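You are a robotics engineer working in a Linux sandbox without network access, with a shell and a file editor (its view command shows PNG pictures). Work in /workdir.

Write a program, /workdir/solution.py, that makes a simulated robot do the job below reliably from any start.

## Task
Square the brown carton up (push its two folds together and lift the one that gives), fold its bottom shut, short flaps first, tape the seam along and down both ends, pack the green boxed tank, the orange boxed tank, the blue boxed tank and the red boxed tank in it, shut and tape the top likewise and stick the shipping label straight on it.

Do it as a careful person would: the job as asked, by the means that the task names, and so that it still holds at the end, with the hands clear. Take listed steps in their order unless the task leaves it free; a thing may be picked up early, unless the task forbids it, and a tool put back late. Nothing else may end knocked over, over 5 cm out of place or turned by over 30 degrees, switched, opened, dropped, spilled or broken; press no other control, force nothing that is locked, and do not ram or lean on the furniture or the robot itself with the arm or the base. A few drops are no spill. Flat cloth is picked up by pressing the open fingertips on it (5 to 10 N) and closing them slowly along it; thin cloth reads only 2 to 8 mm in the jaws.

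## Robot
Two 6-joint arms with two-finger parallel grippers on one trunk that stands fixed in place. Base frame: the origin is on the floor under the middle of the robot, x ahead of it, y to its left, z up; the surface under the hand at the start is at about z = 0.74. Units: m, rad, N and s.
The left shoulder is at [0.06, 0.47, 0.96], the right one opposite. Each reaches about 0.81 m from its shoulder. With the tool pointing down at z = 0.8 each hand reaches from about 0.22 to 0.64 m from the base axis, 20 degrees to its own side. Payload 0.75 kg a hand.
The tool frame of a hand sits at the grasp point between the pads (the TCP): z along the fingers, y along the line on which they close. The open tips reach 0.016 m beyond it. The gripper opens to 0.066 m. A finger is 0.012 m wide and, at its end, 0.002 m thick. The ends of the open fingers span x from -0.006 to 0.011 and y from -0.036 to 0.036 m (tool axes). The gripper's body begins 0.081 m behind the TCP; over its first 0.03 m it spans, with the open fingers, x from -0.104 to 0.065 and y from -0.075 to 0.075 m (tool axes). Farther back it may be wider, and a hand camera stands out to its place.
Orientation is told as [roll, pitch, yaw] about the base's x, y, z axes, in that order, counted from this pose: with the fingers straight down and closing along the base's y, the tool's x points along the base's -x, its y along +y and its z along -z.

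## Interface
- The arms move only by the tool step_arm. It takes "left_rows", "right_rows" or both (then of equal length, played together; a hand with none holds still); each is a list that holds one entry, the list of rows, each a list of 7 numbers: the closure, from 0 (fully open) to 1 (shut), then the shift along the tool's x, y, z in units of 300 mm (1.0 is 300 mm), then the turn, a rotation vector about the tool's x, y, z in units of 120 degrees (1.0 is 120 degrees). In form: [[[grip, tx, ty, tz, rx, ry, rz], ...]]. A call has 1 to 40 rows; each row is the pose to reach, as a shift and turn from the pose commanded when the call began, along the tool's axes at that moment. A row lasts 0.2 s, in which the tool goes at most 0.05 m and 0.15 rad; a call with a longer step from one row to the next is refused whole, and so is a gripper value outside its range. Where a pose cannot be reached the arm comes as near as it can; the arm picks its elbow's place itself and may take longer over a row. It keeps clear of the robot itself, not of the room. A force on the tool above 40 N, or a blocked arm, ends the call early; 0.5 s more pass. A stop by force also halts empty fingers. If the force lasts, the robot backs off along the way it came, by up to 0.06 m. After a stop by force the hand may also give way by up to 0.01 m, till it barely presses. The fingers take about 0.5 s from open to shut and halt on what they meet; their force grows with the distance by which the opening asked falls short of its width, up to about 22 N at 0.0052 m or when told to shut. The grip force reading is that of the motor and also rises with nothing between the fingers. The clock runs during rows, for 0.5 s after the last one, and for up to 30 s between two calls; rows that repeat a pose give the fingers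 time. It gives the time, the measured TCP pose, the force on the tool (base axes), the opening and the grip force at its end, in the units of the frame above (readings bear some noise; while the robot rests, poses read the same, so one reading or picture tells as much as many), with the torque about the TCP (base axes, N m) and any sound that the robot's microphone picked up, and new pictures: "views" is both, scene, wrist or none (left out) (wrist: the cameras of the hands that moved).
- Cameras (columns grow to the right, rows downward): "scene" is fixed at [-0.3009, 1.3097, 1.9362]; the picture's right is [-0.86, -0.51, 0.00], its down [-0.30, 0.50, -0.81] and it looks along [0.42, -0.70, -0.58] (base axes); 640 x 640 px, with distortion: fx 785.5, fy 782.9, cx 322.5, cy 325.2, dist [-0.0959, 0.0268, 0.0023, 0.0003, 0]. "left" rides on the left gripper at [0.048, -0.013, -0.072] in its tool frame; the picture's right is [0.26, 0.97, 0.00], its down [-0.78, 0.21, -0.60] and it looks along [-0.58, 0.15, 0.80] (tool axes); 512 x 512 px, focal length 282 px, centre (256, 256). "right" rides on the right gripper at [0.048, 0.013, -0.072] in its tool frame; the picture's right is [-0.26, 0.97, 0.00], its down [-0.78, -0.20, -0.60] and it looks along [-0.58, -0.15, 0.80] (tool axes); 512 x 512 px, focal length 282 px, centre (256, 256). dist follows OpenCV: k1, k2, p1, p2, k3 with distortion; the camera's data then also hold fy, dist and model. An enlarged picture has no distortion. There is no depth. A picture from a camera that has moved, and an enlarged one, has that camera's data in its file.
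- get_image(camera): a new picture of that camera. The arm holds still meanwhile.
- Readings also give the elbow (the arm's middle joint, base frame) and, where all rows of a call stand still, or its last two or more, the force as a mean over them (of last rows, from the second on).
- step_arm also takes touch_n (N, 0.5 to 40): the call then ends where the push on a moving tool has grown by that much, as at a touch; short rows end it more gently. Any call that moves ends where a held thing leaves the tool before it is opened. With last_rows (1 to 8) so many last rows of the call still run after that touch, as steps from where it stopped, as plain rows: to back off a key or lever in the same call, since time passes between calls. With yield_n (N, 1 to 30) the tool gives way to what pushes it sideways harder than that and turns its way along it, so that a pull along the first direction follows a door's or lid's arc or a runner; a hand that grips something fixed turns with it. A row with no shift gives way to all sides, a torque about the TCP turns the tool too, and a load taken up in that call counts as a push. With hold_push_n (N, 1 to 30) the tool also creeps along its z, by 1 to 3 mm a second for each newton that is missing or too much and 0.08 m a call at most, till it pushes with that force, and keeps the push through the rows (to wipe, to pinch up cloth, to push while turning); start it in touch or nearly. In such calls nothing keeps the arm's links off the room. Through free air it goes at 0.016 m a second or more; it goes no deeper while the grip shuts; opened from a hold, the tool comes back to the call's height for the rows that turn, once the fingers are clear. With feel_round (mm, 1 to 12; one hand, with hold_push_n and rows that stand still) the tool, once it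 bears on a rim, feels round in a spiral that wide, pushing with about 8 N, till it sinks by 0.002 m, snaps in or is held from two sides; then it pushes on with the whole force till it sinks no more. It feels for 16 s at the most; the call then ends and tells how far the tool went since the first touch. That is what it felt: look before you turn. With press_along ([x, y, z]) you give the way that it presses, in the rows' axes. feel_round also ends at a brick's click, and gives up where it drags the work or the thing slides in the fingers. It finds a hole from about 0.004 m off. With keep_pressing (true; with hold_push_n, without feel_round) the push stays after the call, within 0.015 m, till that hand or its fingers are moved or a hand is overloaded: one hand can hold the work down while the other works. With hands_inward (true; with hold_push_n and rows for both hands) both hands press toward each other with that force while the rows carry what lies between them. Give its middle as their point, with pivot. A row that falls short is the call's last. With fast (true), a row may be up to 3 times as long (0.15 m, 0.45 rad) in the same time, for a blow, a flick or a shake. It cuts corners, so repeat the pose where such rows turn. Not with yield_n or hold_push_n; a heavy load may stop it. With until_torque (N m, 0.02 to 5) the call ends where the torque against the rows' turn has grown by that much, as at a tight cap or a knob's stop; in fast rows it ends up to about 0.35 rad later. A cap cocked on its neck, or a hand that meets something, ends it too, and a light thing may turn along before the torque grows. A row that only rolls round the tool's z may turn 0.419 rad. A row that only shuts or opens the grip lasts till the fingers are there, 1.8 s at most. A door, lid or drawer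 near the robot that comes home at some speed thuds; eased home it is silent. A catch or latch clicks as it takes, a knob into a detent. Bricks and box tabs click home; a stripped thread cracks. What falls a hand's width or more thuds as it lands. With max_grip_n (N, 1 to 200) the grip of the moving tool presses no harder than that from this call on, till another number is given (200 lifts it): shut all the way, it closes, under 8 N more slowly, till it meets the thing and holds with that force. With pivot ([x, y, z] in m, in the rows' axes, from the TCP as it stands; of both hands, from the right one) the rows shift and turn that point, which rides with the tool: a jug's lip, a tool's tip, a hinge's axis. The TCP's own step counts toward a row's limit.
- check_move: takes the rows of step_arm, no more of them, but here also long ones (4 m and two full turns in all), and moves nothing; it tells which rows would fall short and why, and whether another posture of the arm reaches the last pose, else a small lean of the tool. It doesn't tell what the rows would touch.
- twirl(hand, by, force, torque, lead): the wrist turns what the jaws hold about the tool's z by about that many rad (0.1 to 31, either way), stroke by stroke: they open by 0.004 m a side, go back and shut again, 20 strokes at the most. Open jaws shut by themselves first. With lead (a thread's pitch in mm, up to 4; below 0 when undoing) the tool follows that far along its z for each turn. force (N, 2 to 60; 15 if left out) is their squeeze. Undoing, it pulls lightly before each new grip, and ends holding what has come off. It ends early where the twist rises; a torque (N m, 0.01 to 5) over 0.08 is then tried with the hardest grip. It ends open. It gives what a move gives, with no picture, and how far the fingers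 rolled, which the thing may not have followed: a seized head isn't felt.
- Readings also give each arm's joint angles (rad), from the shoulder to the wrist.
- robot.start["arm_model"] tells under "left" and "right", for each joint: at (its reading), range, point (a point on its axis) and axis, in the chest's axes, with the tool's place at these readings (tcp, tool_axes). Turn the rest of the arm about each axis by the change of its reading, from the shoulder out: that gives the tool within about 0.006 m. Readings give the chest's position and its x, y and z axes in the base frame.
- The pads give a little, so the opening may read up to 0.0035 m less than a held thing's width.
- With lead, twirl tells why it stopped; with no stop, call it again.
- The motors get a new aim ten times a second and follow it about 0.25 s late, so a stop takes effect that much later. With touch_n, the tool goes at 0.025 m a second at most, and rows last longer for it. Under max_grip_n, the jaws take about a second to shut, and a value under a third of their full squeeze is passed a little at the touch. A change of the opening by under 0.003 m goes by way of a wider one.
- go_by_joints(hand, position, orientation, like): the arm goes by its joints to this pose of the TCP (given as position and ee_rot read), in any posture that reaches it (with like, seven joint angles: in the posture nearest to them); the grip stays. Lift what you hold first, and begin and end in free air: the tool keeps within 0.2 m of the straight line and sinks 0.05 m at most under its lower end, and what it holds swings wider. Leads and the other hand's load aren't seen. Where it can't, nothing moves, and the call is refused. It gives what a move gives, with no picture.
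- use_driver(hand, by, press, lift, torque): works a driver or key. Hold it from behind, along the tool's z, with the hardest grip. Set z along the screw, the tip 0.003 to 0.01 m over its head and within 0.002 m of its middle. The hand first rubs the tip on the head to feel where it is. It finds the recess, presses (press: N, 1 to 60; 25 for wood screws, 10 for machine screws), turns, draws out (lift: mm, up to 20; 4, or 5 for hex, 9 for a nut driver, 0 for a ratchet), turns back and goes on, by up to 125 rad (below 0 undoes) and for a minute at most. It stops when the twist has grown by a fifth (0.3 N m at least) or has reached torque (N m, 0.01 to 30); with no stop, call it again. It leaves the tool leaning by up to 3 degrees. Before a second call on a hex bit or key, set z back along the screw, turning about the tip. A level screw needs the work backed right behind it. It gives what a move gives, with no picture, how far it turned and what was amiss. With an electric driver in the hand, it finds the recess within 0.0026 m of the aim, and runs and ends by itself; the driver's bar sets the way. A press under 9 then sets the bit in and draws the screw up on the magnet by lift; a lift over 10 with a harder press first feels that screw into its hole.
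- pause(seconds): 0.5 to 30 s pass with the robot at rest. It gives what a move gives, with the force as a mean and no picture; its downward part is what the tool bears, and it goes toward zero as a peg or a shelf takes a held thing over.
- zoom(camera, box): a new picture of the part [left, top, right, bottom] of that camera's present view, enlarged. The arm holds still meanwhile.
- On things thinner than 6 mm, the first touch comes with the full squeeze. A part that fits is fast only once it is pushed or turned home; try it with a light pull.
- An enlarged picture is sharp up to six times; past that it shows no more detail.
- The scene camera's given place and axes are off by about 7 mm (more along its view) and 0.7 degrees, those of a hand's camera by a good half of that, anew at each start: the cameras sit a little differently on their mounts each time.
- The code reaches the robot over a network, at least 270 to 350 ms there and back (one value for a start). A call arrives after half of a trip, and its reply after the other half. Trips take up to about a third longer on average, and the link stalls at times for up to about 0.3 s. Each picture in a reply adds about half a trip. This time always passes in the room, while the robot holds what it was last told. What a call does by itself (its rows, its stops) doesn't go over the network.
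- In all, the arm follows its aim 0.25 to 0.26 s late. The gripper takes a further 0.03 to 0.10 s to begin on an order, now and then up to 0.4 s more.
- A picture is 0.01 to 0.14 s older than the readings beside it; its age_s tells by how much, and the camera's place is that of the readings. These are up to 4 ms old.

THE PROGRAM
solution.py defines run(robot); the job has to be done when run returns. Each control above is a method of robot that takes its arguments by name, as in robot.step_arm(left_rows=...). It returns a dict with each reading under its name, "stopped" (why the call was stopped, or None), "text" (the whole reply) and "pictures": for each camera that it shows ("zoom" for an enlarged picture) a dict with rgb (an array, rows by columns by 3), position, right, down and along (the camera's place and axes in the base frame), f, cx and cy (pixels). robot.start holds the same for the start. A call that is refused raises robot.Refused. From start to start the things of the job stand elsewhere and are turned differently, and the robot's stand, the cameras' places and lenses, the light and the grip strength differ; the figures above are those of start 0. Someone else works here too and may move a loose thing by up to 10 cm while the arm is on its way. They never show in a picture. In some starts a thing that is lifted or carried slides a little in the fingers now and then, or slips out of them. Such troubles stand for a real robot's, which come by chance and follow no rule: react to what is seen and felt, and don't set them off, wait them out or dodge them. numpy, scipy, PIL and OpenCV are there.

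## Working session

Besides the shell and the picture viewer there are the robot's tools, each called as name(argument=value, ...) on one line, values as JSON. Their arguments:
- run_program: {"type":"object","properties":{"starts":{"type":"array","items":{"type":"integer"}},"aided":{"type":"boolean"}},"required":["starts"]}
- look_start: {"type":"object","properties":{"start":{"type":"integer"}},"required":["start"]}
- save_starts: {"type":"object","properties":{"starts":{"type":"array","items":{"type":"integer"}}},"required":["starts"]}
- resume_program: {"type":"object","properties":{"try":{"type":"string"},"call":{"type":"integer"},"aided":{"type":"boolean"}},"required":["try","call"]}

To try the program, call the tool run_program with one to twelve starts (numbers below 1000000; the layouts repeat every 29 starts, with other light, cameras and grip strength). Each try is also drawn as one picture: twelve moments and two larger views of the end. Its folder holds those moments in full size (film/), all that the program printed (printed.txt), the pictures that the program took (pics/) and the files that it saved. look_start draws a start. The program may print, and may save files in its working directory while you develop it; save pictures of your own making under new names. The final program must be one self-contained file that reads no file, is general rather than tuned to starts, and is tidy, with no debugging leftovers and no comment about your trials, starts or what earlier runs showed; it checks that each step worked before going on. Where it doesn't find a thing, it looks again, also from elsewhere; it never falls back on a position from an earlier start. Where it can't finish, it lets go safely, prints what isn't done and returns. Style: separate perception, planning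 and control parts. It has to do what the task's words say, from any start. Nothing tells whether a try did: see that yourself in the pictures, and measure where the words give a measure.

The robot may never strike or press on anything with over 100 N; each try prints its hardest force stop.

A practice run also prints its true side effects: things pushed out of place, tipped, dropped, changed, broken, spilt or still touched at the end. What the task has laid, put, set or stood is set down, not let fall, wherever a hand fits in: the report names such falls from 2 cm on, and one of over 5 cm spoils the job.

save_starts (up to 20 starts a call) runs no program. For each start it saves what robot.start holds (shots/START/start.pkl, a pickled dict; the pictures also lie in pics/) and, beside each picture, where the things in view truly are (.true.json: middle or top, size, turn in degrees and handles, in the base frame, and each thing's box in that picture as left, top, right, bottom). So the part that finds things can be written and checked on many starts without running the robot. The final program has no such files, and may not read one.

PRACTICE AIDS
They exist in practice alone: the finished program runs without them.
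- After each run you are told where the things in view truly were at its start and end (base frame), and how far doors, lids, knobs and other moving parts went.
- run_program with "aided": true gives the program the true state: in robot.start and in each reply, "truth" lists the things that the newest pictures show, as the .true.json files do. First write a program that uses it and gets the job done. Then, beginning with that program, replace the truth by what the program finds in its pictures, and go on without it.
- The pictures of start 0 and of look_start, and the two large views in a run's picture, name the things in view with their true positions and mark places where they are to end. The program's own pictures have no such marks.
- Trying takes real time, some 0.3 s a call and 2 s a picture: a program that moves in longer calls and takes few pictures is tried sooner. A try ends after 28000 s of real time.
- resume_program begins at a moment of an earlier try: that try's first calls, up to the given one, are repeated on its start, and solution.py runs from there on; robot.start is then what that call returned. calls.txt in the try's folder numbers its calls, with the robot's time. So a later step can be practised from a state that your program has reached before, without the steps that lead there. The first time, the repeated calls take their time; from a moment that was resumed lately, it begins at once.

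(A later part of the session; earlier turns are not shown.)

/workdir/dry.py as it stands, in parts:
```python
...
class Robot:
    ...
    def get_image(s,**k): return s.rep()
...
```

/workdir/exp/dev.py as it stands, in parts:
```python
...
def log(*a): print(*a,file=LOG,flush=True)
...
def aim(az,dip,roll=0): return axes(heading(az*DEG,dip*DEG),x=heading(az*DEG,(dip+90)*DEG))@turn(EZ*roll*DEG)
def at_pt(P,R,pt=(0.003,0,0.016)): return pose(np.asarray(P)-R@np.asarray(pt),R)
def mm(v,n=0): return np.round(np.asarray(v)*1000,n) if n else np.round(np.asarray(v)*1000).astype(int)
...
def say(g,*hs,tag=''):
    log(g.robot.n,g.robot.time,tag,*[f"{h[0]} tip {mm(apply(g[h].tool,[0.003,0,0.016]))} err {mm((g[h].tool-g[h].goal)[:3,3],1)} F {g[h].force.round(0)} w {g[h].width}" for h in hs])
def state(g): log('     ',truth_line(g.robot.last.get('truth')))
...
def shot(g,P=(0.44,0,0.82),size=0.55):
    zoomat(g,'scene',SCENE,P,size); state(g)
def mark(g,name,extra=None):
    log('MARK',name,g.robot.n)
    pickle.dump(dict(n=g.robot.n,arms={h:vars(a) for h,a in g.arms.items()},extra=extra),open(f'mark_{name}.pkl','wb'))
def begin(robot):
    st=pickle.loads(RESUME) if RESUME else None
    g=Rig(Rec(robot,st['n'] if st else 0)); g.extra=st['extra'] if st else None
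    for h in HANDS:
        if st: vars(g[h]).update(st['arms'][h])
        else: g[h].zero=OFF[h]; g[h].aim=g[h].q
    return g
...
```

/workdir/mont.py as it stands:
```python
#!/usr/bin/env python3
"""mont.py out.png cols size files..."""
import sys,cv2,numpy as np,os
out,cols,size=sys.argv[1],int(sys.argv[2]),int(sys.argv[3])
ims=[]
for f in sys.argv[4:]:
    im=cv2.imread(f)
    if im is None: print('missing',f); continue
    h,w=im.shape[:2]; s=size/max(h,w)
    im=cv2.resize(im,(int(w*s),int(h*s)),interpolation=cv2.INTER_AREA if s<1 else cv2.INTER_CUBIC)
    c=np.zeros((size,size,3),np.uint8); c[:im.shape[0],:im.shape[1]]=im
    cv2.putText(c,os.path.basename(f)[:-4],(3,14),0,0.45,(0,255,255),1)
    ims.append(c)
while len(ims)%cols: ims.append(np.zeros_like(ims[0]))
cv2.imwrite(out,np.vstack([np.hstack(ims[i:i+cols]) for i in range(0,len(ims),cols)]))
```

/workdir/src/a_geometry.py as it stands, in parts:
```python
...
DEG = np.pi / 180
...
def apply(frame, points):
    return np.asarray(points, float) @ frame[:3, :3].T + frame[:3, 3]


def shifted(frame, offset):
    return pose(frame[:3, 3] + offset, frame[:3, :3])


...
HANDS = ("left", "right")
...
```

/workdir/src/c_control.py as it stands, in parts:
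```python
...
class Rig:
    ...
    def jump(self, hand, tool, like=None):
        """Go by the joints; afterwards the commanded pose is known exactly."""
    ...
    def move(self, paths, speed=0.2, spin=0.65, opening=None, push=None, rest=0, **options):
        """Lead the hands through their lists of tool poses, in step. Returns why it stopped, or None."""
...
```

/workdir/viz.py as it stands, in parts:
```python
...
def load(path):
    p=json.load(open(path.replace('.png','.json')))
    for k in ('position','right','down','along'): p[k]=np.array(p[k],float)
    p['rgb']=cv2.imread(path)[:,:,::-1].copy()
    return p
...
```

```bash
cd /workdir && cat src/c_control.py && cat exp/dev.py && cat exp/sq3.py && cat mk.sh last.sh dry.py
```

```text
# ======================================================================
# Control: the arms
# ======================================================================

CAMERA_MOUNT = {"left": pose([0.0485, -0.013, -0.0725], turn([-0.5437, -0.418, 1.265])),
                "right": pose([0.0482, 0.013, -0.072], turn([-0.4476, -0.5825, 1.76]))}
STIFFNESS = np.array([43, 265, 227, 78, 37, 10.4])               # N m / rad
SAG_STIFFNESS = np.array([43, 380, 330, 60, 150, 30])            # the same, against the arm's own weight
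FRICTION_PLAY = np.array([0.003, 0.011, 0.009, 0.001, 0.0, 0.003])  # rad by which friction holds a joint back
LINK_MASSES = ((1, 0.79, (0.02, 0, 0.2)), (2, 0.73, (0, 0, 0.186)), (5, 0.72, (-0.008, 0, 0.1)))
ROW_TIME, ROW_SHIFT, ROW_TURN, CALL_ROWS = 0.2, 0.0495, 0.148, 40
FULL_OPENING = 0.066


def joint_torques(frames, point, force, last=5):
    """Joint torques caused by a force at a point of link `last`."""
    torques = np.zeros(6)
    for j in range(last + 1):
        torques[j] = np.cross(point - frames[j][:3, 3], force) @ (frames[j][:3, :3] @ JOINT_AXIS[j])
    return torques


class Arm:
    """One arm: what it reads, where it truly is, and what to command to get it somewhere."""

    def __init__(self, hand, reply):
        self.hand = hand
        self.zero = np.zeros(6)             # true minus read joint angles
        self.mount = CAMERA_MOUNT[hand]
        self.play = FRICTION_PLAY.copy()
        self.side = np.zeros(6)             # the way each joint moved last
        self.trim = np.zeros(6)             # learnt correction of the command
        self.load = (0.0, np.zeros(3))      # mass held and its centre in the tool frame
        self.push = np.zeros(3)             # force that the tool is to exert
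        self.opening = FULL_OPENING
        self.read(reply)
        self.aim = self.q.copy()
        self.command = forward(hand, self.reading)

    def read(self, reply):
        self.reading = joints_from_reading(self.hand, reply[self.hand + "_joint angles"])
        self.width = reply[self.hand + "_width"]
        self.force = np.array(reply[self.hand + "_ft_force"])

    @property
    def q(self):
        return self.reading + self.zero

    @property
    def tool(self):
        return forward(self.hand, self.q)

    @property
    def goal(self):
        return forward(self.hand, self.aim)

    def command_for(self, q, side, push):
        frames = link_frames(self.hand, q)
        own = sum(joint_torques(frames, apply(frames[link], centre), -9.81 * mass * EZ, link)
                  for link, mass, centre in LINK_MASSES)
        outer = joint_torques(frames, apply(frames[-1], self.load[1]), 9.81 * self.load[0] * EZ)
        outer += joint_torques(frames, frames[-1][:3, 3], push)
        return forward(self.hand, q - self.zero - own / SAG_STIFFNESS + outer / STIFFNESS + side * self.play + self.trim)

    def rows_for(self, tools, pushes):
        """(joint aim, friction side, command) for each wanted tool pose."""
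        q, side, rows = self.aim, self.side, []
        for tool, push in zip(tools, pushes):
            after, _ = nearest_posture(self.hand, tool, q)
            side = np.clip(side + (after - q) / 0.002, -1, 1)
            q = after
            rows.append((q, side, self.command_for(q, side, push)))
        return rows


class Rig:
    """Both arms and the cameras."""

    def __init__(self, robot):
        self.robot = robot
        self.arms = {hand: Arm(hand, robot.start) for hand in HANDS}

    def __getitem__(self, hand):
        return self.arms[hand]

    def take(self, reply):
        for arm in self.arms.values():
            arm.read(reply)
        return reply

    def jump(self, hand, tool, like=None):
        """Go by the joints; afterwards the commanded pose is known exactly."""
        arm = self[hand]
        q = postures(hand, tool)[0][0] if like is None else nearest_posture(hand, tool, like)[0]
        arm.trim, arm.push = np.zeros(6), np.zeros(3)
        side = np.clip(arm.side + (q - arm.aim) / 0.002, -1, 1)
        command = arm.command_for(q, side, arm.push)
        self.take(self.robot.go_by_joints(hand=hand, position=command[:3, 3].tolist(),
                                          orientation=rotation_to_reading(command[:3, :3]),
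                                          like=joints_to_reading(hand, q)))
        arm.aim, arm.side, arm.command = q, side, command

    def move(self, paths, speed=0.2, spin=0.65, opening=None, push=None, rest=0, **options):
        """Lead the hands through their lists of tool poses, in step. Returns why it stopped, or None."""
        paths = {hand: [path] if isinstance(path, np.ndarray) else list(path) for hand, path in paths.items()}
        for hand, width in (opening or {}).items():
            self[hand].opening = width
            paths.setdefault(hand, [self[hand].goal] * max(map(len, paths.values()), default=1))
        tools = sample_paths({hand: [self[hand].goal] + path for hand, path in paths.items()}, speed, spin)
        rows = {}
        for hand, path in tools.items():
            arm = self[hand]
            wanted = np.asarray((push or {}).get(hand, arm.push), float)
            rows[hand] = arm.rows_for(path, [wanted] * len(path))
            rows[hand] += rows[hand][-1:] * rest
            arm.push = wanted
        return self.play(self.split(rows), options)

    def split(self, rows):
        """Cut rows that are longer than the robot takes."""
        out = {hand: [] for hand in rows}
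        last = {hand: self[hand].command for hand in rows}
        for step in zip(*rows.values()):
            step = dict(zip(rows, step))
            gaps = np.array([apart(last[hand], row[2]) for hand, row in step.items()])
            parts = int((gaps / [ROW_SHIFT, ROW_TURN]).max()) + 1
            for hand, (q, side, command) in step.items():
                out[hand] += [(q, side, blend(last[hand], command, (k + 1) / parts)) for k in range(parts)]
                last[hand] = command
        return out

    def play(self, rows, options):
        for first in range(0, len(next(iter(rows.values()))), CALL_ROWS):
            part = {hand: all_rows[first:first + CALL_ROWS] for hand, all_rows in rows.items()}
            arguments = {}
            for hand, some in part.items():
                back, closure = inverse(self[hand].command), float(1 - self[hand].opening / FULL_OPENING)
                steps = [back @ command for _, _, command in some]
                arguments[hand + "_rows"] = [[[closure, *(step[:3, 3] / 0.3).tolist(),
                                               *(turn_vector(step[:3, :3]) / (120 * DEG)).tolist()] for step in steps]]
            stopped = self.take(self.robot.step_arm(**arguments, **options))["stopped"]
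            for hand, some in part.items():
                arm = self[hand]
                if stopped:
                    arm.command = command_after_stop(arm, [row[2] for row in some], stopped)
                    arm.aim, arm.side = arm.q, some[-1][1]
                else:
                    arm.aim, arm.side, arm.command = some[-1]
            if stopped:
                return stopped
        return None

    def settle(self, *hands, within=0.0012, tries=3):
        """In free air, bring the hands onto their goals by the readings."""
        for _ in range(tries):
            off = [hand for hand in hands if apart(self[hand].tool, self[hand].goal)[0] > within]
            if not off:
                return
            for arm in map(self.arms.get, off):
                short = arm.aim - arm.q
                arm.trim = arm.trim + short
                arm.side = np.where(np.abs(short) > 0.002, np.sign(short), arm.side)
            self.move({hand: self[hand].goal for hand in off})


def sample_paths(paths, speed, spin):
    """One pose a row for each hand, at an even pace along paths with equally many corners."""
    times = [0.0]
    for k in range(1, len(next(iter(paths.values())))):
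        gaps = np.array([apart(path[k - 1], path[k]) for path in paths.values()])
        times.append(times[-1] + (gaps / [speed, spin]).max() + 1e-6)
    count = int(np.ceil(times[-1] / ROW_TIME))
    places = np.interp(np.linspace(0, times[-1], count + 1)[1:], times, np.arange(len(times)))
    legs = np.minimum(places.astype(int), len(times) - 2)
    return {hand: [blend(path[k], path[k + 1], place - k) for k, place in zip(legs, places)]
            for hand, path in paths.items()}


def command_after_stop(arm, commands, why):
    """Where the robot has put the commanded pose after a call that ended early."""
    here = forward(arm.hand, arm.reading)
    if "row's line" not in why:
        return here
    corners = [arm.command] + commands
    line = [blend(a, b, share) for a, b in zip(corners, corners[1:]) for share in np.linspace(0, 1, 11)]
    return min(line, key=lambda command: np.linalg.norm(command[:3, 3] - here[:3, 3]))

# ---------------- development harness ----------------
import pickle,time,traceback
np.set_printoptions(precision=4,suppress=True,linewidth=200)
LOG=open('log.txt','w')
def log(*a): print(*a,file=LOG,flush=True)
OFF={'left':np.array([0.0185,-0.0075,0.009,-0.022,0.0215,0.013]),'right':np.array([-0.0135,-0.003,0.004,0.02,0.019,0.025])}
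SCENE={'position': np.array([-0.3009,  1.3097,  1.9362]), 'right': np.array([-0.8591, -0.5118,  0.    ]), 'down': np.array([-0.2992,  0.5022, -0.8113]), 'along': np.array([ 0.4152, -0.697 , -0.5846]), 'f': 785.5, 'cx': 322.5, 'cy': 325.2,'rgb':np.zeros((640,1))}
def aim(az,dip,roll=0): return axes(heading(az*DEG,dip*DEG),x=heading(az*DEG,(dip+90)*DEG))@turn(EZ*roll*DEG)
def at_pt(P,R,pt=(0.003,0,0.016)): return pose(np.asarray(P)-R@np.asarray(pt),R)
def mm(v,n=0): return np.round(np.asarray(v)*1000,n) if n else np.round(np.asarray(v)*1000).astype(int)
def truth_line(T):
    def one(t):
        n=t['name'].replace('brown carton','').replace('bottom flap','b').replace('top flap','t').replace(' wall','w').replace('front ','F').replace('back ','B').replace('left ','L').replace('right ','R').strip()
        return n+' '+(str(t['now']) if 'now' in t else f"{mm(t['centre'])} y{t.get('yaw')} t{t.get('tilt')}")
    return '|'.join(one(t) for t in sorted(T or [],key=lambda t:t['name']) if (t['name'].startswith('brown') or 'tape' in t['name'] or 'label' in t['name']) and 'inside' not in t['name'])
class Rec:
    def __init__(s,robot,n=0):
        s._r=robot; s.start=robot.start; s.Refused=robot.Refused; s.n=n; s.f=open('rec.pkl','wb'); s.last=robot.start; s.rig=None; s.time=0
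    def __getattr__(s,name):
        def call(**k):
            s.n+=1
            r=getattr(s._r,name)(**k); s.last=r; s.time=r.get('time',s.time)
            d={a:b for a,b in r.items() if a!='pictures'}; d.update(n=s.n,call=name,args=k,wall=time.time(),pics={c:{a:b for a,b in p.items() if a!='rgb'} for c,p in (r.get('pictures') or {}).items()})
            pickle.dump(d,s.f); s.f.flush()
            if r.get('stopped'): log('  STOP',s.n,r['stopped'][:110])
            for l in r.get('text','').split('\n'):
                if any(w in l for w in('sound','heard','microph')): log('  HEARD',s.n,l)
            return r
        return call
def say(g,*hs,tag=''):
    log(g.robot.n,g.robot.time,tag,*[f"{h[0]} tip {mm(apply(g[h].tool,[0.003,0,0.016]))} err {mm((g[h].tool-g[h].goal)[:3,3],1)} F {g[h].force.round(0)} w {g[h].width}" for h in hs])
def state(g): log('     ',truth_line(g.robot.last.get('truth')))
def zoomat(g,cam,p,P,size):
    d=np.array(P)-p['position']; z=d@p['along']
    c=np.array([p['cx']+p['f']*(d@p['right'])/z,p['cy']+p['f']*(d@p['down'])/z]); h=size/2*p['f']/z
    W=p['rgb'].shape[0]; h=int(min(h,W/2-1)); c=np.clip(c,h,W-h).astype(int).tolist()
    return g.robot.zoom(camera=cam,box=[c[0]-h,c[1]-h,c[0]+h,c[1]+h])['pictures']['zoom']
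def shot(g,P=(0.44,0,0.82),size=0.55):
    zoomat(g,'scene',SCENE,P,size); state(g)
def mark(g,name,extra=None):
    log('MARK',name,g.robot.n)
    pickle.dump(dict(n=g.robot.n,arms={h:vars(a) for h,a in g.arms.items()},extra=extra),open(f'mark_{name}.pkl','wb'))
def begin(robot):
    st=pickle.loads(RESUME) if RESUME else None
    g=Rig(Rec(robot,st['n'] if st else 0)); g.extra=st['extra'] if st else None
    for h in HANDS:
        if st: vars(g[h]).update(st['arms'][h])
        else: g[h].zero=OFF[h]; g[h].aim=g[h].q
    return g
def tr(g,name):
    return next((t for t in g.robot.last.get('truth') or [] if t['name']==name),None)
def run(robot):
    g=begin(robot)
    R={'left':aim(-90,72,90),'right':aim(90,72,-90)}
    pt={h:np.array([0.003,0.033*np.sign(-R[h][2,1]),0.016]) for h in HANDS}
    P={'left':np.array([0.415,0.203,0.7435]),'right':np.array([0.415,-0.223,0.748])}
    sg={'left':-1,'right':1}
    def T(h,d=0,z=0): return at_pt(P[h]+[0,sg[h]*d,z],R[h],pt[h])
    def pts(): say(g,*HANDS); log('   pts',*[mm(apply(g[h].tool,pt[h]),1) for h in HANDS]); state(g)
    for h in HANDS: g.jump(h,T(h,0,0.07))
    say(g,*HANDS)
    g.move({h:T(h,0,0.006) for h in HANDS}); say(g,*HANDS)
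    g.settle(*HANDS); say(g,*HANDS)
    g.move({h:T(h) for h in HANDS}); pts(); mark(g,'down')
    g.move({h:T(h,0.009) for h in HANDS},speed=0.02); pts()
    for f in (8,16,24,30):
        if g.move({h:T(h,0.009) for h in HANDS},push={h:[0,sg[h]*f,0] for h in HANDS}): break
        pts()
    for z in (0.004,0.012,0.025):
        g.move({'right':T('right',0.009,z)},speed=0.02); pts()
    shot(g); mark(g,'end')
#!/bin/bash
# mk.sh exp [markfile]
cd /workdir
cat src/a_geometry.py src/c_control.py exp/dev.py > solution.py
if [ -n "$2" ]; then python3 -c "print('RESUME=',repr(open('$2','rb').read()))" >> solution.py; python3 -c "import pickle;print('resume at call',pickle.load(open('$2','rb'))['n'])"; else echo "RESUME=None" >> solution.py; fi
cat exp/$1.py >> solution.py
#!/bin/bash
# last.sh cols size [glob]
cd /workdir; date; D=$(ls -d runs/* | tail -1); cat $D/log.txt | cut -c1-260 | sed 's/  */ /g'; ./mont.py /tmp/m.png ${1:-4} ${2:-400} $(ls $D/pics/${3:-*zoom}.png | grep -v /000_)
"""kinematic dry run of solution.py"""
import sys,pickle,os,numpy as np
os.makedirs('/tmp/dry',exist_ok=True); os.chdir('/tmp/dry')
S={}; exec(compile(open('/workdir/solution.py').read(),'solution.py','exec'),S); globals().update({k:v for k,v in S.items() if not k.startswith('__')})
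class Robot:
    class Refused(Exception): pass
    def __init__(s):
        s.start=pickle.load(open('/workdir/shots/0/start.pkl','rb')); s.t=0
        import json; s.start['truth']=json.load(open('/workdir/shots/0/pics/000_scene.true.json'))['things']
        s.q={h:joints_from_reading(h,s.start[h+'_joint angles']) for h in HANDS}; s.c={h:forward(h,s.q[h]) for h in HANDS}
        if RESUME:
            A=pickle.loads(RESUME)['arms']; s.c={h:A[h]['command'] for h in HANDS}; s.q={h:A[h]['reading'] for h in HANDS}
    def rep(s):
        r=dict(s.start); r['time']=round(s.t,1); r['pictures']=dict(r['pictures'],zoom=r['pictures']['scene'])
        for h in HANDS:
            q=s.q[h]+np.array([0,.018,.009,0,0,0]); T=forward(h,q); r[h+'_position']=T[:3,3].tolist(); r[h+'_ee_rot']=rotation_to_reading(T[:3,:3]); r[h+'_joint angles']=joints_to_reading(h,q)
        return r
    def set(s,h,T,near,jump=9):
        q,sp=nearest_posture(h,T,near)
        if sp<0 or joint_room(q)<0 or np.abs(q-s.q[h]).max()>jump: print('BAD t',round(s.t,1),h,q.round(2),round(sp,3),np.abs(q-s.q[h]).max().round(2))
        s.q[h]=q; s.c[h]=T
    def go_by_joints(s,hand,position,orientation,like=None):
        s.set(hand,pose(position,rotation_from_reading(orientation)),s.q[hand] if like is None else joints_from_reading(hand,like)); s.t+=2.5; return s.rep()
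    def step_arm(s,**k):
        for h in HANDS:
            if h+'_rows' in k:
                c=s.c[h]; rows=k[h+'_rows'][0]
                for r in rows:
                    T=c@pose(np.array(r[1:4])*.3,turn(np.array(r[4:])*120*DEG)); d,a=apart(T,s.c[h])
                    if d>0.05 or a>0.15: raise s.Refused('step')
                    s.set(h,T,s.q[h],0.5)
        s.t+=0.8+0.2*len(rows); return s.rep()
    def get_image(s,**k): return s.rep()
    zoom=pause=get_image
r=Robot(); run(r); print('dry ok',r.t)
```

View /workdir/start0/pics/000_scene.png

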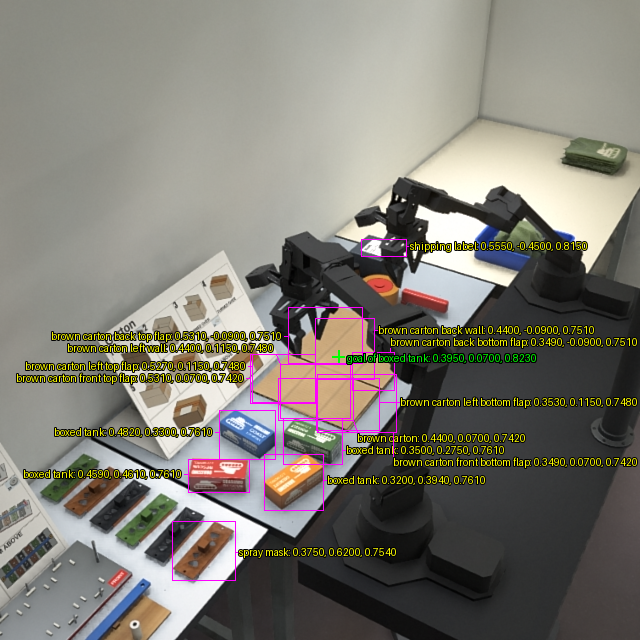

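```bash
cd /workdir && cat runs/012_start0/log.txt | cut -c1-300; ls runs/012_start0 runs/012_start0/pics runs/012_start0/film; cat shots/0/pics/000_scene.true.json | python3 -c "
import json,sys
d=json.load(sys.stdin)
for k,v in d.items():
    if k!='things': print(k,v)
for t in d['things']: print(t)"
```

```text
2 7.3  l tip [414 173 822] err [-1.   0.9 -1.5] F [ 1. -0.  2.] w 0.0659 r tip [ 415 -191  827] err [-0.4  0.4 -1. ] F [ 6.  4. -1.] w 0.0659
3 8.6  l tip [413 173 758] err [-1.8  1.4 -1.5] F [ 1. -0.  1.] w 0.0659 r tip [ 413 -193  765] err [-2.4 -1.5  0.5] F [1. 2. 2.] w 0.0659
6 11.9  l tip [413 172 758] err [-2.2 -0.  -1.5] F [ 2. -0.  0.] w 0.0659 r tip [ 415 -191  765] err [0.4 0.5 1.1] F [-1.  0. -2.] w 0.0659
7 13.1  l tip [411 172 752] err [-3.4  0.5 -1.8] F [-1.  1.  2.] w 0.0659 r tip [ 417 -190  761] err [1.8 1.6 2.5] F [-3. -2.  1.] w 0.0659
   pts [411.1 203.7 741.8] [ 417.  -221.3  750.5]
       [440  70 742] y-90.0 t0|Bb 0.0|Bt 0.0|backw 178.0|Fb 0.0|Ft 0.0|Lb 0.0|Lt 0.0|leftw 2.0|red tape gun [ 459 -316  769] y2.0 t0|shipping label [ 555 -450  815] y-90.0 t0
MARK down 7
8 14.6  l tip [416 167 752] err [ 0.7  4.2 -1.3] F [-4.  5.  1.] w 0.0659 r tip [ 417 -186  759] err [ 2.3 -3.2  1. ] F [-5. -4.  2.] w 0.0659
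   pts [415.3 198.3 742.2] [ 417.4 -217.3  749.1]
       [440  69 742] y-90.0 t0|Bb 0.0|Bt 0.0|backw 178.0|Fb 0.0|Ft 0.0|Lb 0.0|Lt 0.0|leftw 2.0|red tape gun [ 459 -316  769] y2.0 t0|shipping label [ 555 -450  815] y-90.0 t0
9 15.6  l tip [416 166 753] err [ 0.5  3.  -1.1] F [-2. 16.  4.] w 0.0659 r tip [ 418 -185  759] err [ 2.8 -2.3  0.7] F [ -3. -16.   6.] w 0.0659
   pts [415.5 197.1 742.5] [ 418.  -216.6  749.1]
       [440  69 742] y-90.0 t0|Bb 0.0|Bt 0.0|backw 178.0|Fb 0.0|Ft 0.0|Lb 0.0|Lt 0.0|leftw 2.0|red tape gun [ 459 -316  769] y2.0 t0|shipping label [ 555 -450  815] y-90.0 t0
10 16.6  l tip [416 165 753] err [ 0.9  2.1 -1. ] F [-1. 28.  6.] w 0.0661 r tip [ 418 -184  759] err [ 2.8 -1.2  0.5] F [ -0. -26.   8.] w 0.0661
   pts [416.1 196.3 742.7] [ 418.3 -215.6  749. ]
       [440  69 742] y-90.0 t0|Bb 0.0|Bt 0.0|backw 178.0|Fb 0.1|Ft 0.0|Lb 0.0|Lt 0.0|leftw 2.0|red tape gun [ 459 -316  769] y2.0 t0|shipping label [ 555 -450  815] y-90.0 t0
11 18.2  l tip [417 166 752] err [ 1.8  3.2 -1.5] F [ 3. 11.  4.] w 0.0659 r tip [ 417 -185  758] err [ 1.9 -1.8  0.1] F [  2. -12.   3.] w 0.0659
   pts [417.2 197.5 742.4] [ 417.7 -216.3  748.8]
       [440  70 742] y-90.0 t0|Bb 0.0|Bt 0.0|backw 178.0|Fb 0.1|Ft 0.0|Lb 0.0|Lt 0.0|leftw 2.0|red tape gun [ 459 -316  769] y2.0 t0|shipping label [ 555 -450  815] y-90.0 t0
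12 19.4  l tip [416 165 752] err [ 1.1  2.6 -2.1] F [ 5. 20.  4.] w 0.0661 r tip [ 417 -184  759] err [ 2.2 -1.   0.5] F [  3. -21.   7.] w 0.0661
   pts [416.9 197.  741.9] [ 418.1 -215.6  749.2]
       [440  69 742] y-90.0 t0|Bb 0.0|Bt 0.0|backw 178.0|Fb 0.1|Ft 0.0|Lb 0.0|Lt 0.0|leftw 2.0|red tape gun [ 459 -316  769] y2.0 t0|shipping label [ 555 -450  815] y-90.0 t0
13 20.7  l tip [416 166 751] err [ 0.8  2.7 -2.5] F [ 6. 20.  5.] w 0.0661 r tip [ 417 -184  761] err [ 1.3 -1.5 -1.6] F [  5. -18.  -4.] w 0.0661
   pts [416.7 197.1 741.5] [ 417.5 -216.   751.1]
       [440  69 742] y-90.0 t0|Bb 0.0|Bt 0.0|backw 177.4|Fb 0.1|Ft 0.0|Lb 0.0|Lt 0.0|leftw 2.6|red tape gun [ 459 -316  769] y2.0 t0|shipping label [ 555 -450  815] y-90.0 t0
14 22.2  l tip [416 165 751] err [ 1.1  2.4 -2.4] F [ 6. 20.  4.] w 0.0661 r tip [ 415 -184  770] err [-0.  -1.  -0.4] F [  4. -20.  -4.] w 0.0661
   pts [417.  196.7 741.5] [ 416.1 -215.4  760.3]
       [440  69 742] y-90.0 t0|Bb 0.0|Bt 0.0|backw 173.8|Fb 0.1|Ft 0.0|Lb 0.0|Lt 0.0|leftw 6.2|red tape gun [ 459 -316  769] y2.0 t0|shipping label [ 555 -450  815] y-90.0 t0
15 23.8  l tip [416 165 751] err [ 0.6  2.1 -2.3] F [ 6. 19.  3.] w 0.0661 r tip [ 413 -181  783] err [-2.1  1.4 -0.5] F [  2. -21.  -0.] w 0.0661
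   pts [416.5 196.4 741.6] [ 414.  -213.   773.2]
       [439  69 742] y-90.0 t0|Bb 0.0|Bt 0.0|backw 169.6|Fb 0.1|Ft 0.0|Lb 0.0|Lt 0.0|leftw 10.4|red tape gun [ 459 -316  769] y2.0 t0|shipping label [ 555 -450  815] y-90.0 t0
       [439  69 742] y-90.0 t0|Bb 0.0|Bt 0.0|backw 169.6|Fb 0.1|Lb 0.0|Lt 0.0|leftw 10.4|Rb -0.0|red tape gun [ 459 -316  769] y2.0 t0|shipping label [ 555 -450  815] y-90.0 t0
MARK end 16
runs/012_start0:
calls.txt
film
film.png
log.txt
mark_down.pkl
mark_end.pkl
pics
printed.txt
rec.pkl
solution.py

runs/012_start0/film:
00_0s.png
01_0s.png
02_7s.png
03_7s.png
04_13s.png
05_13s.png
06_18s.png
07_18s.png
08_24s.png
09_24s.png
10_24s.png
11_24s.png

runs/012_start0/pics:
000_left.json
000_left.png
000_right.json
000_right.png
000_scene.json
000_scene.png
020_zoom.json
020_zoom.png
time_s 0.0
{'name': 'brown carton', 'centre': [0.44, 0.07, 0.742], 'size': [0.25, 0.101, 0.004], 'yaw': -90.0, 'tilt': 0, 'foot_top_z': [0.74, 0.743], 'box': [278, 378, 353, 420]}
{'name': 'boxed tank', 'centre': [0.35, 0.275, 0.761], 'size': [0.115, 0.052, 0.042], 'yaw': 3.0, 'tilt': 0, 'foot_top_z': [0.74, 0.782], 'box': [283, 418, 342, 464]}
{'name': 'brown carton inside', 'top': [0.395, 0.07, 0.823], 'size': [0.238, 0.148], 'yaw': -90.0}
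{'name': 'boxed tank', 'centre': [0.32, 0.394, 0.761], 'size': [0.115, 0.052, 0.042], 'yaw': 75.0, 'tilt': 0, 'foot_top_z': [0.74, 0.782], 'box': [264, 454, 323, 510]}
{'name': 'boxed tank', 'centre': [0.482, 0.33, 0.761], 'size': [0.115, 0.052, 0.042], 'yaw': 173.0, 'tilt': 0, 'foot_top_z': [0.74, 0.782], 'box': [219, 410, 275, 459]}
{'name': 'boxed tank', 'centre': [0.459, 0.461, 0.761], 'size': [0.115, 0.052, 0.042], 'yaw': 29.0, 'tilt': 0, 'foot_top_z': [0.74, 0.782], 'box': [188, 459, 249, 492]}
{'name': 'shipping label', 'centre': [0.555, -0.45, 0.815], 'size': [0.076, 0.114, 0.0], 'yaw': -90.0, 'tilt': 0, 'foot_top_z': [0.814, 0.816], 'box': [361, 239, 406, 256]}
{'name': 'brown carton back bottom flap', 'centre': [0.349, -0.09, 0.751], 'handles': [[0.316, -0.131, 0.751]], 'moves': 'turns', 'axis': [0.0, -1.0, 0.0], 'pivot': [0.389, -0.09, 0.751], 'now': 0.0, 'shut_open': [90.0, 0.0], 'box': [352, 352, 394, 390]}
{'name': 'brown carton front bottom flap', 'centre': [0.349, 0.07, 0.742], 'handles': [[0.316, 0.111, 0.742]], 'moves': 'turns', 'axis': [0.0, 1.0, 0.0], 'pivot': [0.389, 0.07, 0.742], 'now': 0.0, 'shut_open': [90.0, 0.0], 'box': [317, 374, 396, 432]}
{'name': 'brown carton left bottom flap', 'centre': [0.353, 0.115, 0.748], 'handles': [[0.32, 0.089, 0.749]], 'moves': 'turns', 'axis': [0.0, -1.0, 0.03], 'pivot': [0.393, 0.115, 0.748], 'now': 0.0, 'shut_open': [90.0, 0.0], 'box': [316, 378, 379, 430]}
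{'name': 'brown carton back wall', 'centre': [0.44, -0.09, 0.751], 'moves': 'turns', 'axis': [-1.0, 0.0, 0.0], 'pivot': [0.44, -0.215, 0.749], 'now': 178.0, 'shut_open': [90.0, 0.0], 'box': [315, 318, 374, 379]}
{'name': 'brown carton left wall', 'centre': [0.44, 0.115, 0.748], 'moves': 'turns', 'axis': [-1.0, 0.0, 0.0], 'pivot': [0.44, 0.035, 0.749], 'now': 2.0, 'shut_open': [90.0, 0.0], 'box': [280, 364, 350, 418]}
{'name': 'brown carton back top flap', 'centre': [0.531, -0.09, 0.751], 'handles': [[0.564, -0.09, 0.751]], 'moves': 'turns', 'axis': [0.0, 1.0, 0.0], 'pivot': [0.491, -0.09, 0.751], 'now': 0.0, 'shut_open': [90.0, 0.0], 'box': [288, 307, 362, 363]}
{'name': 'brown carton front top flap', 'centre': [0.531, 0.07, 0.742], 'handles': [[0.564, 0.07, 0.742]], 'moves': 'turns', 'axis': [0.0, -1.0, 0.0], 'pivot': [0.491, 0.07, 0.742], 'now': 0.0, 'shut_open': [90.0, 0.0], 'box': [250, 354, 315, 403]}
{'name': 'brown carton left top flap', 'centre': [0.527, 0.115, 0.748], 'handles': [[0.56, 0.115, 0.748]], 'moves': 'turns', 'axis': [0.0, 1.0, -0.03], 'pivot': [0.487, 0.115, 0.748], 'now': 0.0, 'shut_open': [90.0, 0.0], 'box': [252, 354, 315, 402]}
{'name': 'spray mask', 'centre': [0.375, 0.62, 0.754], 'size': [0.13, 0.047, 0.028], 'yaw': -89.0, 'tilt': 0, 'foot_top_z': [0.74, 0.768], 'box': [172, 521, 235, 580]}
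```

```bash
cd /workdir && cat exp/sq2.py && cat > exp/sq4.py <<'EOF'
def run(robot):
    g=begin(robot)
    R={'left':aim(-90,70,180),'right':aim(90,72,-90)}
    pt={'left':np.array([0.008,0,0.016]),'right':np.array([0.003,0.033*np.sign(-R['right'][2,1]),0.016])}
    X=0.425
    P={'left':np.array([X+0.012,0.203,0.7435]),'right':np.array([X,-0.223,0.7406])}
    sg={'left':-1,'right':1}
    def T(h,d=0,z=0): return at_pt(P[h]+[0,sg[h]*d,z],R[h],pt[h])
    def pts(): say(g,*HANDS); log('   pts',*[mm(apply(g[h].tool,pt[h]),1) for h in HANDS]); state(g)
    for h in HANDS: g.jump(h,T(h,0,0.07))
    g.move({h:T(h,0,0.008) for h in HANDS})
    zt={}
    for h in HANDS:
        g.move({h:T(h,0,-0.015)},speed=0.015,touch_n=4); pts(); zt[h]=apply(g[h].tool,pt[h])[2]; P[h][2]=zt[h]
    P['right'][2]+=0.0084
    g.move({h:T(h) for h in HANDS}); pts()
    for k in range(4):
        e=P['right'][2]-apply(g['right'].tool,pt['right'])[2]
        if abs(e)<0.0008: break
        g.move({'right':shifted(g['right'].goal,[0,0,e*0.7])}); pts()
    P['right'][2]=apply(g['right'].goal,pt['right'])[2]
    g.move({h:T(h,0.009) for h in HANDS},speed=0.02); pts()
    for f in (8,15):
        g.move({h:T(h,0.009) for h in HANDS},push={h:[0,sg[h]*f,0] for h in HANDS}); pts()
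    C=apply(g['right'].tool,pt['right']); B=C-0.16*np.array([0,-np.cos(2*DEG),np.sin(2*DEG)])
    g.robot.get_image(camera='left')
    last=2
    for th,f in ((8,15),(16,12),(30,7),(45,5),(60,5),(75,5),(90,5)):
        u=lambda a:np.array([0,-np.cos(a*DEG),np.sin(a*DEG)])
        path=[at_pt(B+0.16*u(a),R['right'],pt['right']) for a in np.linspace(last,th,4)[1:]]; last=th
        g.move({'right':path,'left':[g['left'].goal]*3},speed=0.04,push={'right':-f*u(th),'left':[0,-f*np.cos(th*DEG)*0.7,0]}); pts()
        if th in(30,60,90): shot(g); mark(g,f'th{th}',dict(B=B))
    g.move({'right':shifted(g['right'].goal,[0,0,0.03]),'left':shifted(g['left'].goal,[0,0.005,0.002])},speed=0.03,push={h:[0,0,0] for h in HANDS}); pts()
    g.robot.pause(seconds=3); shot(g)
EOF
./mk.sh sq4 && python3 dry.py
```

```text
def run(robot):
    g=Rig2(robot)
    R={'left':aim(-90,72,90),'right':aim(90,72,-90)}
    pt={h:np.array([0.003,0.033*np.sign(-R[h][2,1]),0.016]) for h in HANDS}
    P={'left':np.array([0.415,0.203,0.741]),'right':np.array([0.415,-0.223,0.741])}
    sg={'left':-1,'right':1}
    def T(h,d=0,z=0): return at_pt(P[h]+[0,sg[h]*d,z],R[h],pt[h])
    def pts(): log('   pts',[np.round(apply(g.true(h),pt[h])*1000,1) for h in HANDS])
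    for h in HANDS: g.jump(h,T(h,0,0.08))
    g.go({h:T(h,0,0.015) for h in HANDS})
    g.settle(HANDS,2)
    for z in (0.006,0.003,0,-0.003):
        g.go({h:T(h,0,z) for h in HANDS}); pts()
    z0={h:apply(g.true(h),pt[h])[2] for h in HANDS}
    P['left'][2]=z0['left']+0.0027; P['right'][2]=z0['right']+0.0083
    g.go({h:T(h) for h in HANDS}); g.settle(HANDS,3); pts()
    for d in (0.008,0.014,0.02,0.026,0.032):
        g.go({h:T(h,d) for h in HANDS}); g.state(); pts()
        if d==0.014:
            for h in HANDS:
                p=g.look(h); g.zoomat(h,p,apply(g.read[h],pt[h]),0.06)
        if g.r['stopped']: break
    for z in (0.005,0.012,0.025):
        g.go({'right':T('right',d,z)}); g.state(); pts()
    g.shot()
dry ok 35.4
```

run_program(starts=[0], aided=true)

```text
start 0: the program ran to its end; ended at 41 s after 26 calls; force stops 0; side effects: none; picture: runs/013_start0/film.png
truly, at the start (base frame, m): brown carton middle [0.44, 0.07, 0.742], turned -90.0 degrees; boxed tank middle [0.35, 0.275, 0.761], turned 3.0 degrees; brown carton inside top [0.395, 0.07, 0.823], turned -90.0 degrees; boxed tank middle [0.32, 0.394, 0.761], turned 75.0 degrees; boxed tank middle [0.482, 0.33, 0.761], turned 173.0 degrees; boxed tank middle [0.459, 0.461, 0.761], turned 29.0 degrees; shipping label middle [0.555, -0.45, 0.815], turned -90.0 degrees; brown carton back bottom flap middle [0.349, -0.09, 0.751], turned to 0.0 degrees (shut 90.0, open 0.0); brown carton front bottom flap middle [0.349, 0.07, 0.742], turned to 0.0 degrees (shut 90.0, open 0.0); brown carton left bottom flap middle [0.353, 0.115, 0.748], turned to 0.0 degrees (shut 90.0, open 0.0); brown carton back wall middle [0.44, -0.09, 0.751], turned to 178.0 degrees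 (shut 90.0, open 0.0); brown carton left wall middle [0.44, 0.115, 0.748], turned to 2.0 degrees (shut 90.0, open 0.0); brown carton back top flap middle [0.531, -0.09, 0.751], turned to 0.0 degrees (shut 90.0, open 0.0); brown carton front top flap middle [0.531, 0.07, 0.742], turned to 0.0 degrees (shut 90.0, open 0.0); brown carton left top flap middle [0.527, 0.115, 0.748], turned to 0.0 degrees (shut 90.0, open 0.0); spray mask middle [0.375, 0.62, 0.754], turned -89.0 degrees
truly, at the end (base frame, m): brown carton middle [0.428, 0.138, 0.742], turned -93.0 degrees; boxed tank middle [0.35, 0.291, 0.761], turned -1.0 degrees; brown carton inside top [0.384, 0.14, 0.823], turned -93.0 degrees; boxed tank middle [0.32, 0.394, 0.761], turned 75.0 degrees; boxed tank middle [0.482, 0.33, 0.761], turned 173.0 degrees; boxed tank middle [0.459, 0.461, 0.761], turned 29.0 degrees; shipping label middle [0.555, -0.45, 0.815], turned -90.0 degrees; brown carton left wall middle [0.43, 0.183, 0.748], turned to 2.0 degrees (shut 90.0, open 0.0); brown carton left top flap middle [0.518, 0.178, 0.748], turned to 0.0 degrees (shut 90.0, open 0.0); brown carton left bottom flap middle [0.343, 0.187, 0.748], turned to 0.0 degrees (shut 90.0, open 0.0); brown carton front top flap middle [0.519, 0.133, 0.742], turned to 0.3 degrees (shut 90.0, open 0.0); brown carton front bottom flap middle [0.337, 0.142, 0.742], turned to 0.1 degrees (shut 90.0, open 0.0); brown carton back wall middle [0.42, -0.022, 0.751], turned to 178.0 degrees (shut 90.0, open 0.0); brown carton back bottom flap middle [0.329, -0.017, 0.751], turned to 0.0 degrees (shut 90.0, open 0.0); brown carton back top flap middle [0.511, -0.027, 0.751], turned to -0.0 degrees (shut 90.0, open 0.0); brown carton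 right bottom flap middle [0.33, -0.063, 0.745], turned to -0.0 degrees (shut 90.0, open 0.0)
truly, parts that move: brown carton back bottom flap turns from 90 (shut) to 0 (open) degrees: 0 at the start, 0 to 0 on the way, 0 at the end; brown carton front bottom flap turns from 90 (shut) to 0 (open) degrees: 0 at the start, 0 to 0.1 on the way, 0.1 at the end; brown carton left bottom flap turns from 90 (shut) to 0 (open) degrees: 0 at the start, 0 to 0 on the way, 0 at the end; brown carton back wall turns from 90 (shut) to 0 (open) degrees: 178 at the start, 178 to 178 on the way, 178 at the end; brown carton left wall turns from 90 (shut) to 0 (open) degrees: 2 at the start, 2 to 2 on the way, 2 at the end; brown carton back top flap turns from 90 (shut) to 0 (open) degrees: 0 at the start, 0 to 0 on the way, -0 at the end; brown carton front top flap turns from 90 (shut) to 0 (open) degrees: 0 at the start, 0 to 0.3 on the way, 0.3 at the end; brown carton left top flap turns from 90 (shut) to 0 (open) degrees: 0 at the start, 0 to 0 on the way, 0 at the end
```

```bash
cd /workdir && ./last.sh 3 420 '0*[tm]'
```

```text
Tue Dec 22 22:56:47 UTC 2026
 STOP 4 stopped in row 4 (left hand): the force on the tool changed by as much as was asked; the commanded pose now li
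4 8.7 l tip [435 210 743] err [0. 0. 0.] F [-1. 1. 2.] w 0.0659 r tip [ 423 -193 758] err [-2.1 -1. -1. ] F [1. 0. 0.] w 0.0659
 pts [435.3 205.2 744.8] [ 422.9 -224.1 747.7]
 [440 70 742] y-90.0 t0|Bb 0.0|Bt 0.0|backw 178.0|Fb 0.0|Ft 0.0|Lb 0.0|Lt 0.0|leftw 2.0|red tape gun [ 459 -316 769] y2.0 t0|shipping label [ 555 -450 815] y-90.0 t0
 STOP 5 stopped in row 6 (right hand): the force on the tool changed by as much as was asked; the commanded pose now l
5 10.7 l tip [435 210 743] err [ 0. 0.2 -0.1] F [-1. 0. 0.] w 0.0659 r tip [ 424 -193 751] err [0. 0. 0.] F [1. 1. 1.] w 0.0658
 pts [435.3 205.4 744.7] [ 424.4 -224.4 740.7]
 [440 70 742] y-90.0 t0|Bb 0.0|Bt 0.0|backw 178.0|Fb 0.0|Ft 0.0|Lb 0.0|Lt 0.0|leftw 2.0|red tape gun [ 459 -316 769] y2.0 t0|shipping label [ 555 -450 815] y-90.0 t0
6 11.9 l tip [435 209 743] err [-2.1 1.3 0.3] F [-2. 2. -1.] w 0.0659 r tip [ 427 -192 766] err [ 1.3 -0.7 7.2] F [ 0. -0. -2.] w 0.0659
 pts [434.8 204.3 745. ] [ 426.7 -223.7 756.2]
 [440 70 742] y-90.0 t0|Bb 0.0|Bt 0.0|backw 178.0|Fb 0.0|Ft 0.0|Lb 0.0|Lt 0.0|leftw 2.0|red tape gun [ 459 -316 769] y2.0 t0|shipping label [ 555 -450 815] y-90.0 t0
7 13.0 l tip [436 209 744] err [-1.3 0.9 0.7] F [-2. 1. -1.] w 0.0659 r tip [ 427 -189 763] err [2.1 2.1 9.1] F [-1. -1. 2.] w 0.0659
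 pts [435.6 203.9 745.5] [ 427.6 -220.6 752.9]
 [440 70 742] y-90.0 t0|Bb 0.0|Bt 0.0|backw 178.0|Fb 0.0|Ft 0.0|Lb 0.0|Lt 0.0|leftw 2.0|red tape gun [ 459 -316 769] y2.0 t0|shipping label [ 555 -450 815] y-90.0 t0
8 14.1 l tip [436 209 744] err [-1.3 0.9 0.7] F [-2. 2. -1.] w 0.0659 r tip [ 427 -190 761] err [1.5 1.4 9.2] F [-3. -1. 2.] w 0.0659
 pts [435.6 203.9 745.5] [ 427. -221.4 750.4]
 [440 70 742] y-90.0 t0|Bb 0.0|Bt 0.0|backw 178.0|Fb 0.0|Ft 0.0|Lb 0.0|Lt 0.0|leftw 2.0|red tape gun [ 459 -316 769] y2.0 t0|shipping label [ 555 -450 815] y-90.0 t0
9 15.1 l tip [436 209 744] err [-1.3 0.9 0.7] F [-2. 1. -1.] w 0.0659 r tip [ 427 -190 759] err [1.5 1.2 8.5] F [-3. -2. 2.] w 0.0659
 pts [435.6 203.9 745.5] [ 426.9 -221.6 748.7]
 [440 70 742] y-90.0 t0|Bb 0.0|Bt 0.0|backw 178.0|Fb 0.0|Ft 0.0|Lb 0.0|Lt 0.0|leftw 2.0|red tape gun [ 459 -316 769] y2.0 t0|shipping label [ 555 -450 815] y-90.0 t0
10 16.5 l tip [438 201 747] err [0.6 2.6 4.2] F [-3. 3. 2.] w 0.0659 r tip [ 427 -184 757] err [ 1.4 -1.5 6.1] F [-5. -5. 3.] w 0.0659
 pts [437.6 196.6 749. ] [ 426.6 -215.4 746.4]
 [440 71 742] y-90.0 t0|Bb 0.0|Bt 0.0|backw 178.0|Fb 0.0|Ft 0.0|Lb 0.0|Lt 0.0|leftw 2.0|red tape gun [ 459 -316 769] y2.0 t0|shipping label [ 555 -450 815] y-90.0 t0
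11 17.6 l tip [439 197 749] err [ 1.9 -1.7 5.6] F [-3. 13. 6.] w 0.0659 r tip [ 425 -182 756] err [-0.1 0.8 5.6] F [ -4. -16. 4.] w 0.0659
 pts [439. 192.3 750.5] [ 425.4 -213.3 746.3]
 [441 73 742] y-91.0 t0|Bb 0.0|Bt 0.0|backw 178.0|Fb 0.0|Ft 0.0|Lb 0.0|Lt 0.0|leftw 2.0|red tape gun [ 459 -316 769] y2.0 t0|shipping label [ 555 -450 815] y-90.0 t0
12 18.8 l tip [409 152 753] err [-27.2 -46.1 9.7] F [-2. 6. 3.] w 0.0659 r tip [ 395 -137 761] err [-29.5 45.2 10. ] F [-4. -6. 0.] w 0.0659
 pts [408.6 147.7 754.8] [ 398.6 -167.9 750.1]
 [426 118 742] y-93.0 t0|Bb -0.0|Bt -0.0|backw 178.0|Fb 0.1|Ft 0.3|Lb 0.0|Lt 0.0|leftw 2.0|red tape gun [ 459 -316 769] y2.0 t0|shipping label [ 555 -450 815] y-90.0 t0
14 22.0 l tip [415 158 754] err [-21.1 -40. 10.4] F [-2. 1. 0.] w 0.0659 r tip [365 -89 789] err [-33.3 45.6 11.5] F [ 0. -0. -3.] w 0.0659
 pts [415. 153.7 755.5] [ 368.8 -119.5 777.6]
 [426 130 742] y-93.0 t0|Bb -0.0|Bt -0.0|backw 178.0|Fb 0.1|Ft 0.3|Lb 0.0|Lt 0.0|leftw 2.0|red tape gun [ 459 -316 769] y2.0 t0|shipping label [ 555 -450 815] y-90.0 t0
15 23.4 l tip [421 165 754] err [-15.8 -33.2 10.4] F [-2. 1. 0.] w 0.0659 r tip [370 -94 807] err [-29.1 35.6 7.7] F [ 0. -1. -3.] w 0.0659
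 pts [420.5 160.6 755.5] [ 372.3 -125.2 795.8]
 [426 130 742] y-93.0 t0|Bb -0.0|Bt -0.0|backw 178.0|Fb 0.1|Ft 0.3|Lb 0.0|Lt 0.0|leftw 2.0|red tape gun [ 459 -316 769] y2.0 t0|shipping label [ 555 -450 815] y-90.0 t0
16 25.2 l tip [431 179 753] err [ -6. -19.5 9.8] F [-1. 1. 1.] w 0.0659 r tip [382 -96 840] err [-16.4 19. 4.8] F [-0. -0. -3.] w 0.0659
 pts [430.6 174.3 754.8] [ 383.8 -127.1 829.1]
 [426 130 742] y-93.0 t0|Bb -0.0|Bt -0.0|backw 178.0|Fb 0.1|Ft 0.3|Lb 0.0|Lt 0.0|leftw 2.0|red tape gun [ 459 -316 769] y2.0 t0|shipping label [ 555 -450 815] y-90.0 t0
 [426 130 742] y-93.0 t0|Bb -0.0|Bt -0.0|backw 178.0|Fb 0.1|Ft 0.3|Lb 0.0|Lt 0.0|leftw 2.0|Rb -0.0|shipping label [ 555 -450 815] y-90.0 t0
MARK th30 17
18 27.8 l tip [433 183 752] err [ -3.8 -15.5 9.1] F [-1. -1. 1.] w 0.0659 r tip [386 -78 873] err [-12.9 11.2 4.6] F [-4. -5. -0.] w 0.0659
 pts [432.9 178.4 754.1] [ 386.9 -109.7 862.2]
 [426 130 742] y-93.0 t0|Bb -0.0|Bt -0.0|backw 178.0|Fb 0.1|Ft 0.3|Lb 0.0|Lt 0.0|leftw 2.0|Rb -0.0|shipping label [ 555 -450 815] y-90.0 t0
19 29.8 l tip [435 184 752] err [ -1.6 -14.2 9. ] F [ 1. -2. 2.] w 0.0659 r tip [386 -50 895] err [-12.4 6.9 2.1] F [-4. -5. -1.] w 0.0659
 pts [435.3 179.7 754. ] [387.1 -81. 885.2]
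 [427 130 742] y-93.0 t0|Bb -0.0|Bt -0.0|backw 178.0|Fb 0.1|Ft 0.3|Lb 0.0|Lt 0.0|leftw 2.0|Rb -0.0|shipping label [ 555 -450 815] y-90.0 t0
 [427 130 742] y-93.0 t0|Bb -0.0|Bt -0.0|backw 178.0|Fb 0.1|Ft 0.3|Lb 0.0|Lt 0.0|leftw 2.0|Rb -0.0|shipping label [ 555 -450 815] y-90.0 t0
MARK th60 20
21 32.2 l tip [435 184 752] err [ -1.6 -14.4 9.1] F [ 1. -3. 3.] w 0.0659 r tip [390 -16 909] err [-8.1 2.2 0.2] F [-5. -7. -1.] w 0.0659
 pts [435.3 179.4 754.1] [391.1 -47.3 899.5]
 [427 130 742] y-93.0 t0|Bb -0.0|Bt -0.0|backw 178.0|Fb 0.1|Ft 0.3|Lb 0.0|Lt 0.0|leftw 2.0|Rb -0.0|shipping label [ 555 -450 815] y-90.0 t0
22 34.3 l tip [438 188 752] err [ 0.5 -10.1 8.7] F [ 1. -2. 3.] w 0.0659 r tip [393 21 914] err [-5.6 -2. -0.6] F [-6. -8. -2.] w 0.0659
 pts [437.5 183.8 753.7] [393.3 -10.4 904.3]
 [429 132 742] y-93.0 t0|Bb 0.0|Bt -0.0|backw 178.0|Fb 0.1|Ft 0.3|Lb 0.0|Lt 0.0|leftw 2.0|Rb -0.0|shipping label [ 555 -450 815] y-90.0 t0
 [429 133 742] y-93.0 t0|Bb 0.0|Bt -0.0|backw 178.0|Fb 0.1|Ft 0.3|Lb 0.0|Lt 0.0|leftw 2.0|Rb -0.0|shipping label [ 555 -450 815] y-90.0 t0
MARK th90 23
24 36.9 l tip [436 200 752] err [-0.8 -3.7 6.5] F [ 5. -3. -2.] w 0.0659 r tip [395 24 951] err [-3.7 1. 5.9] F [-0. -0. -3.] w 0.0659
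 pts [436.1 195.2 753.4] [395.4 -6.9 940.4]
 [428 138 742] y-93.0 t0|Bb 0.0|Bt -0.0|backw 178.0|Fb 0.1|Ft 0.3|Lb 0.0|Lt 0.0|leftw 2.0|Rb -0.0|shipping label [ 555 -450 815] y-90.0 t0
 [428 138 742] y-93.0 t0|Bb 0.0|Bt -0.0|backw 178.0|Fb 0.1|Ft 0.3|Lb 0.0|Lt 0.0|leftw 2.0|Rb -0.0|shipping label [ 555 -450 815] y-90.0 t0
```

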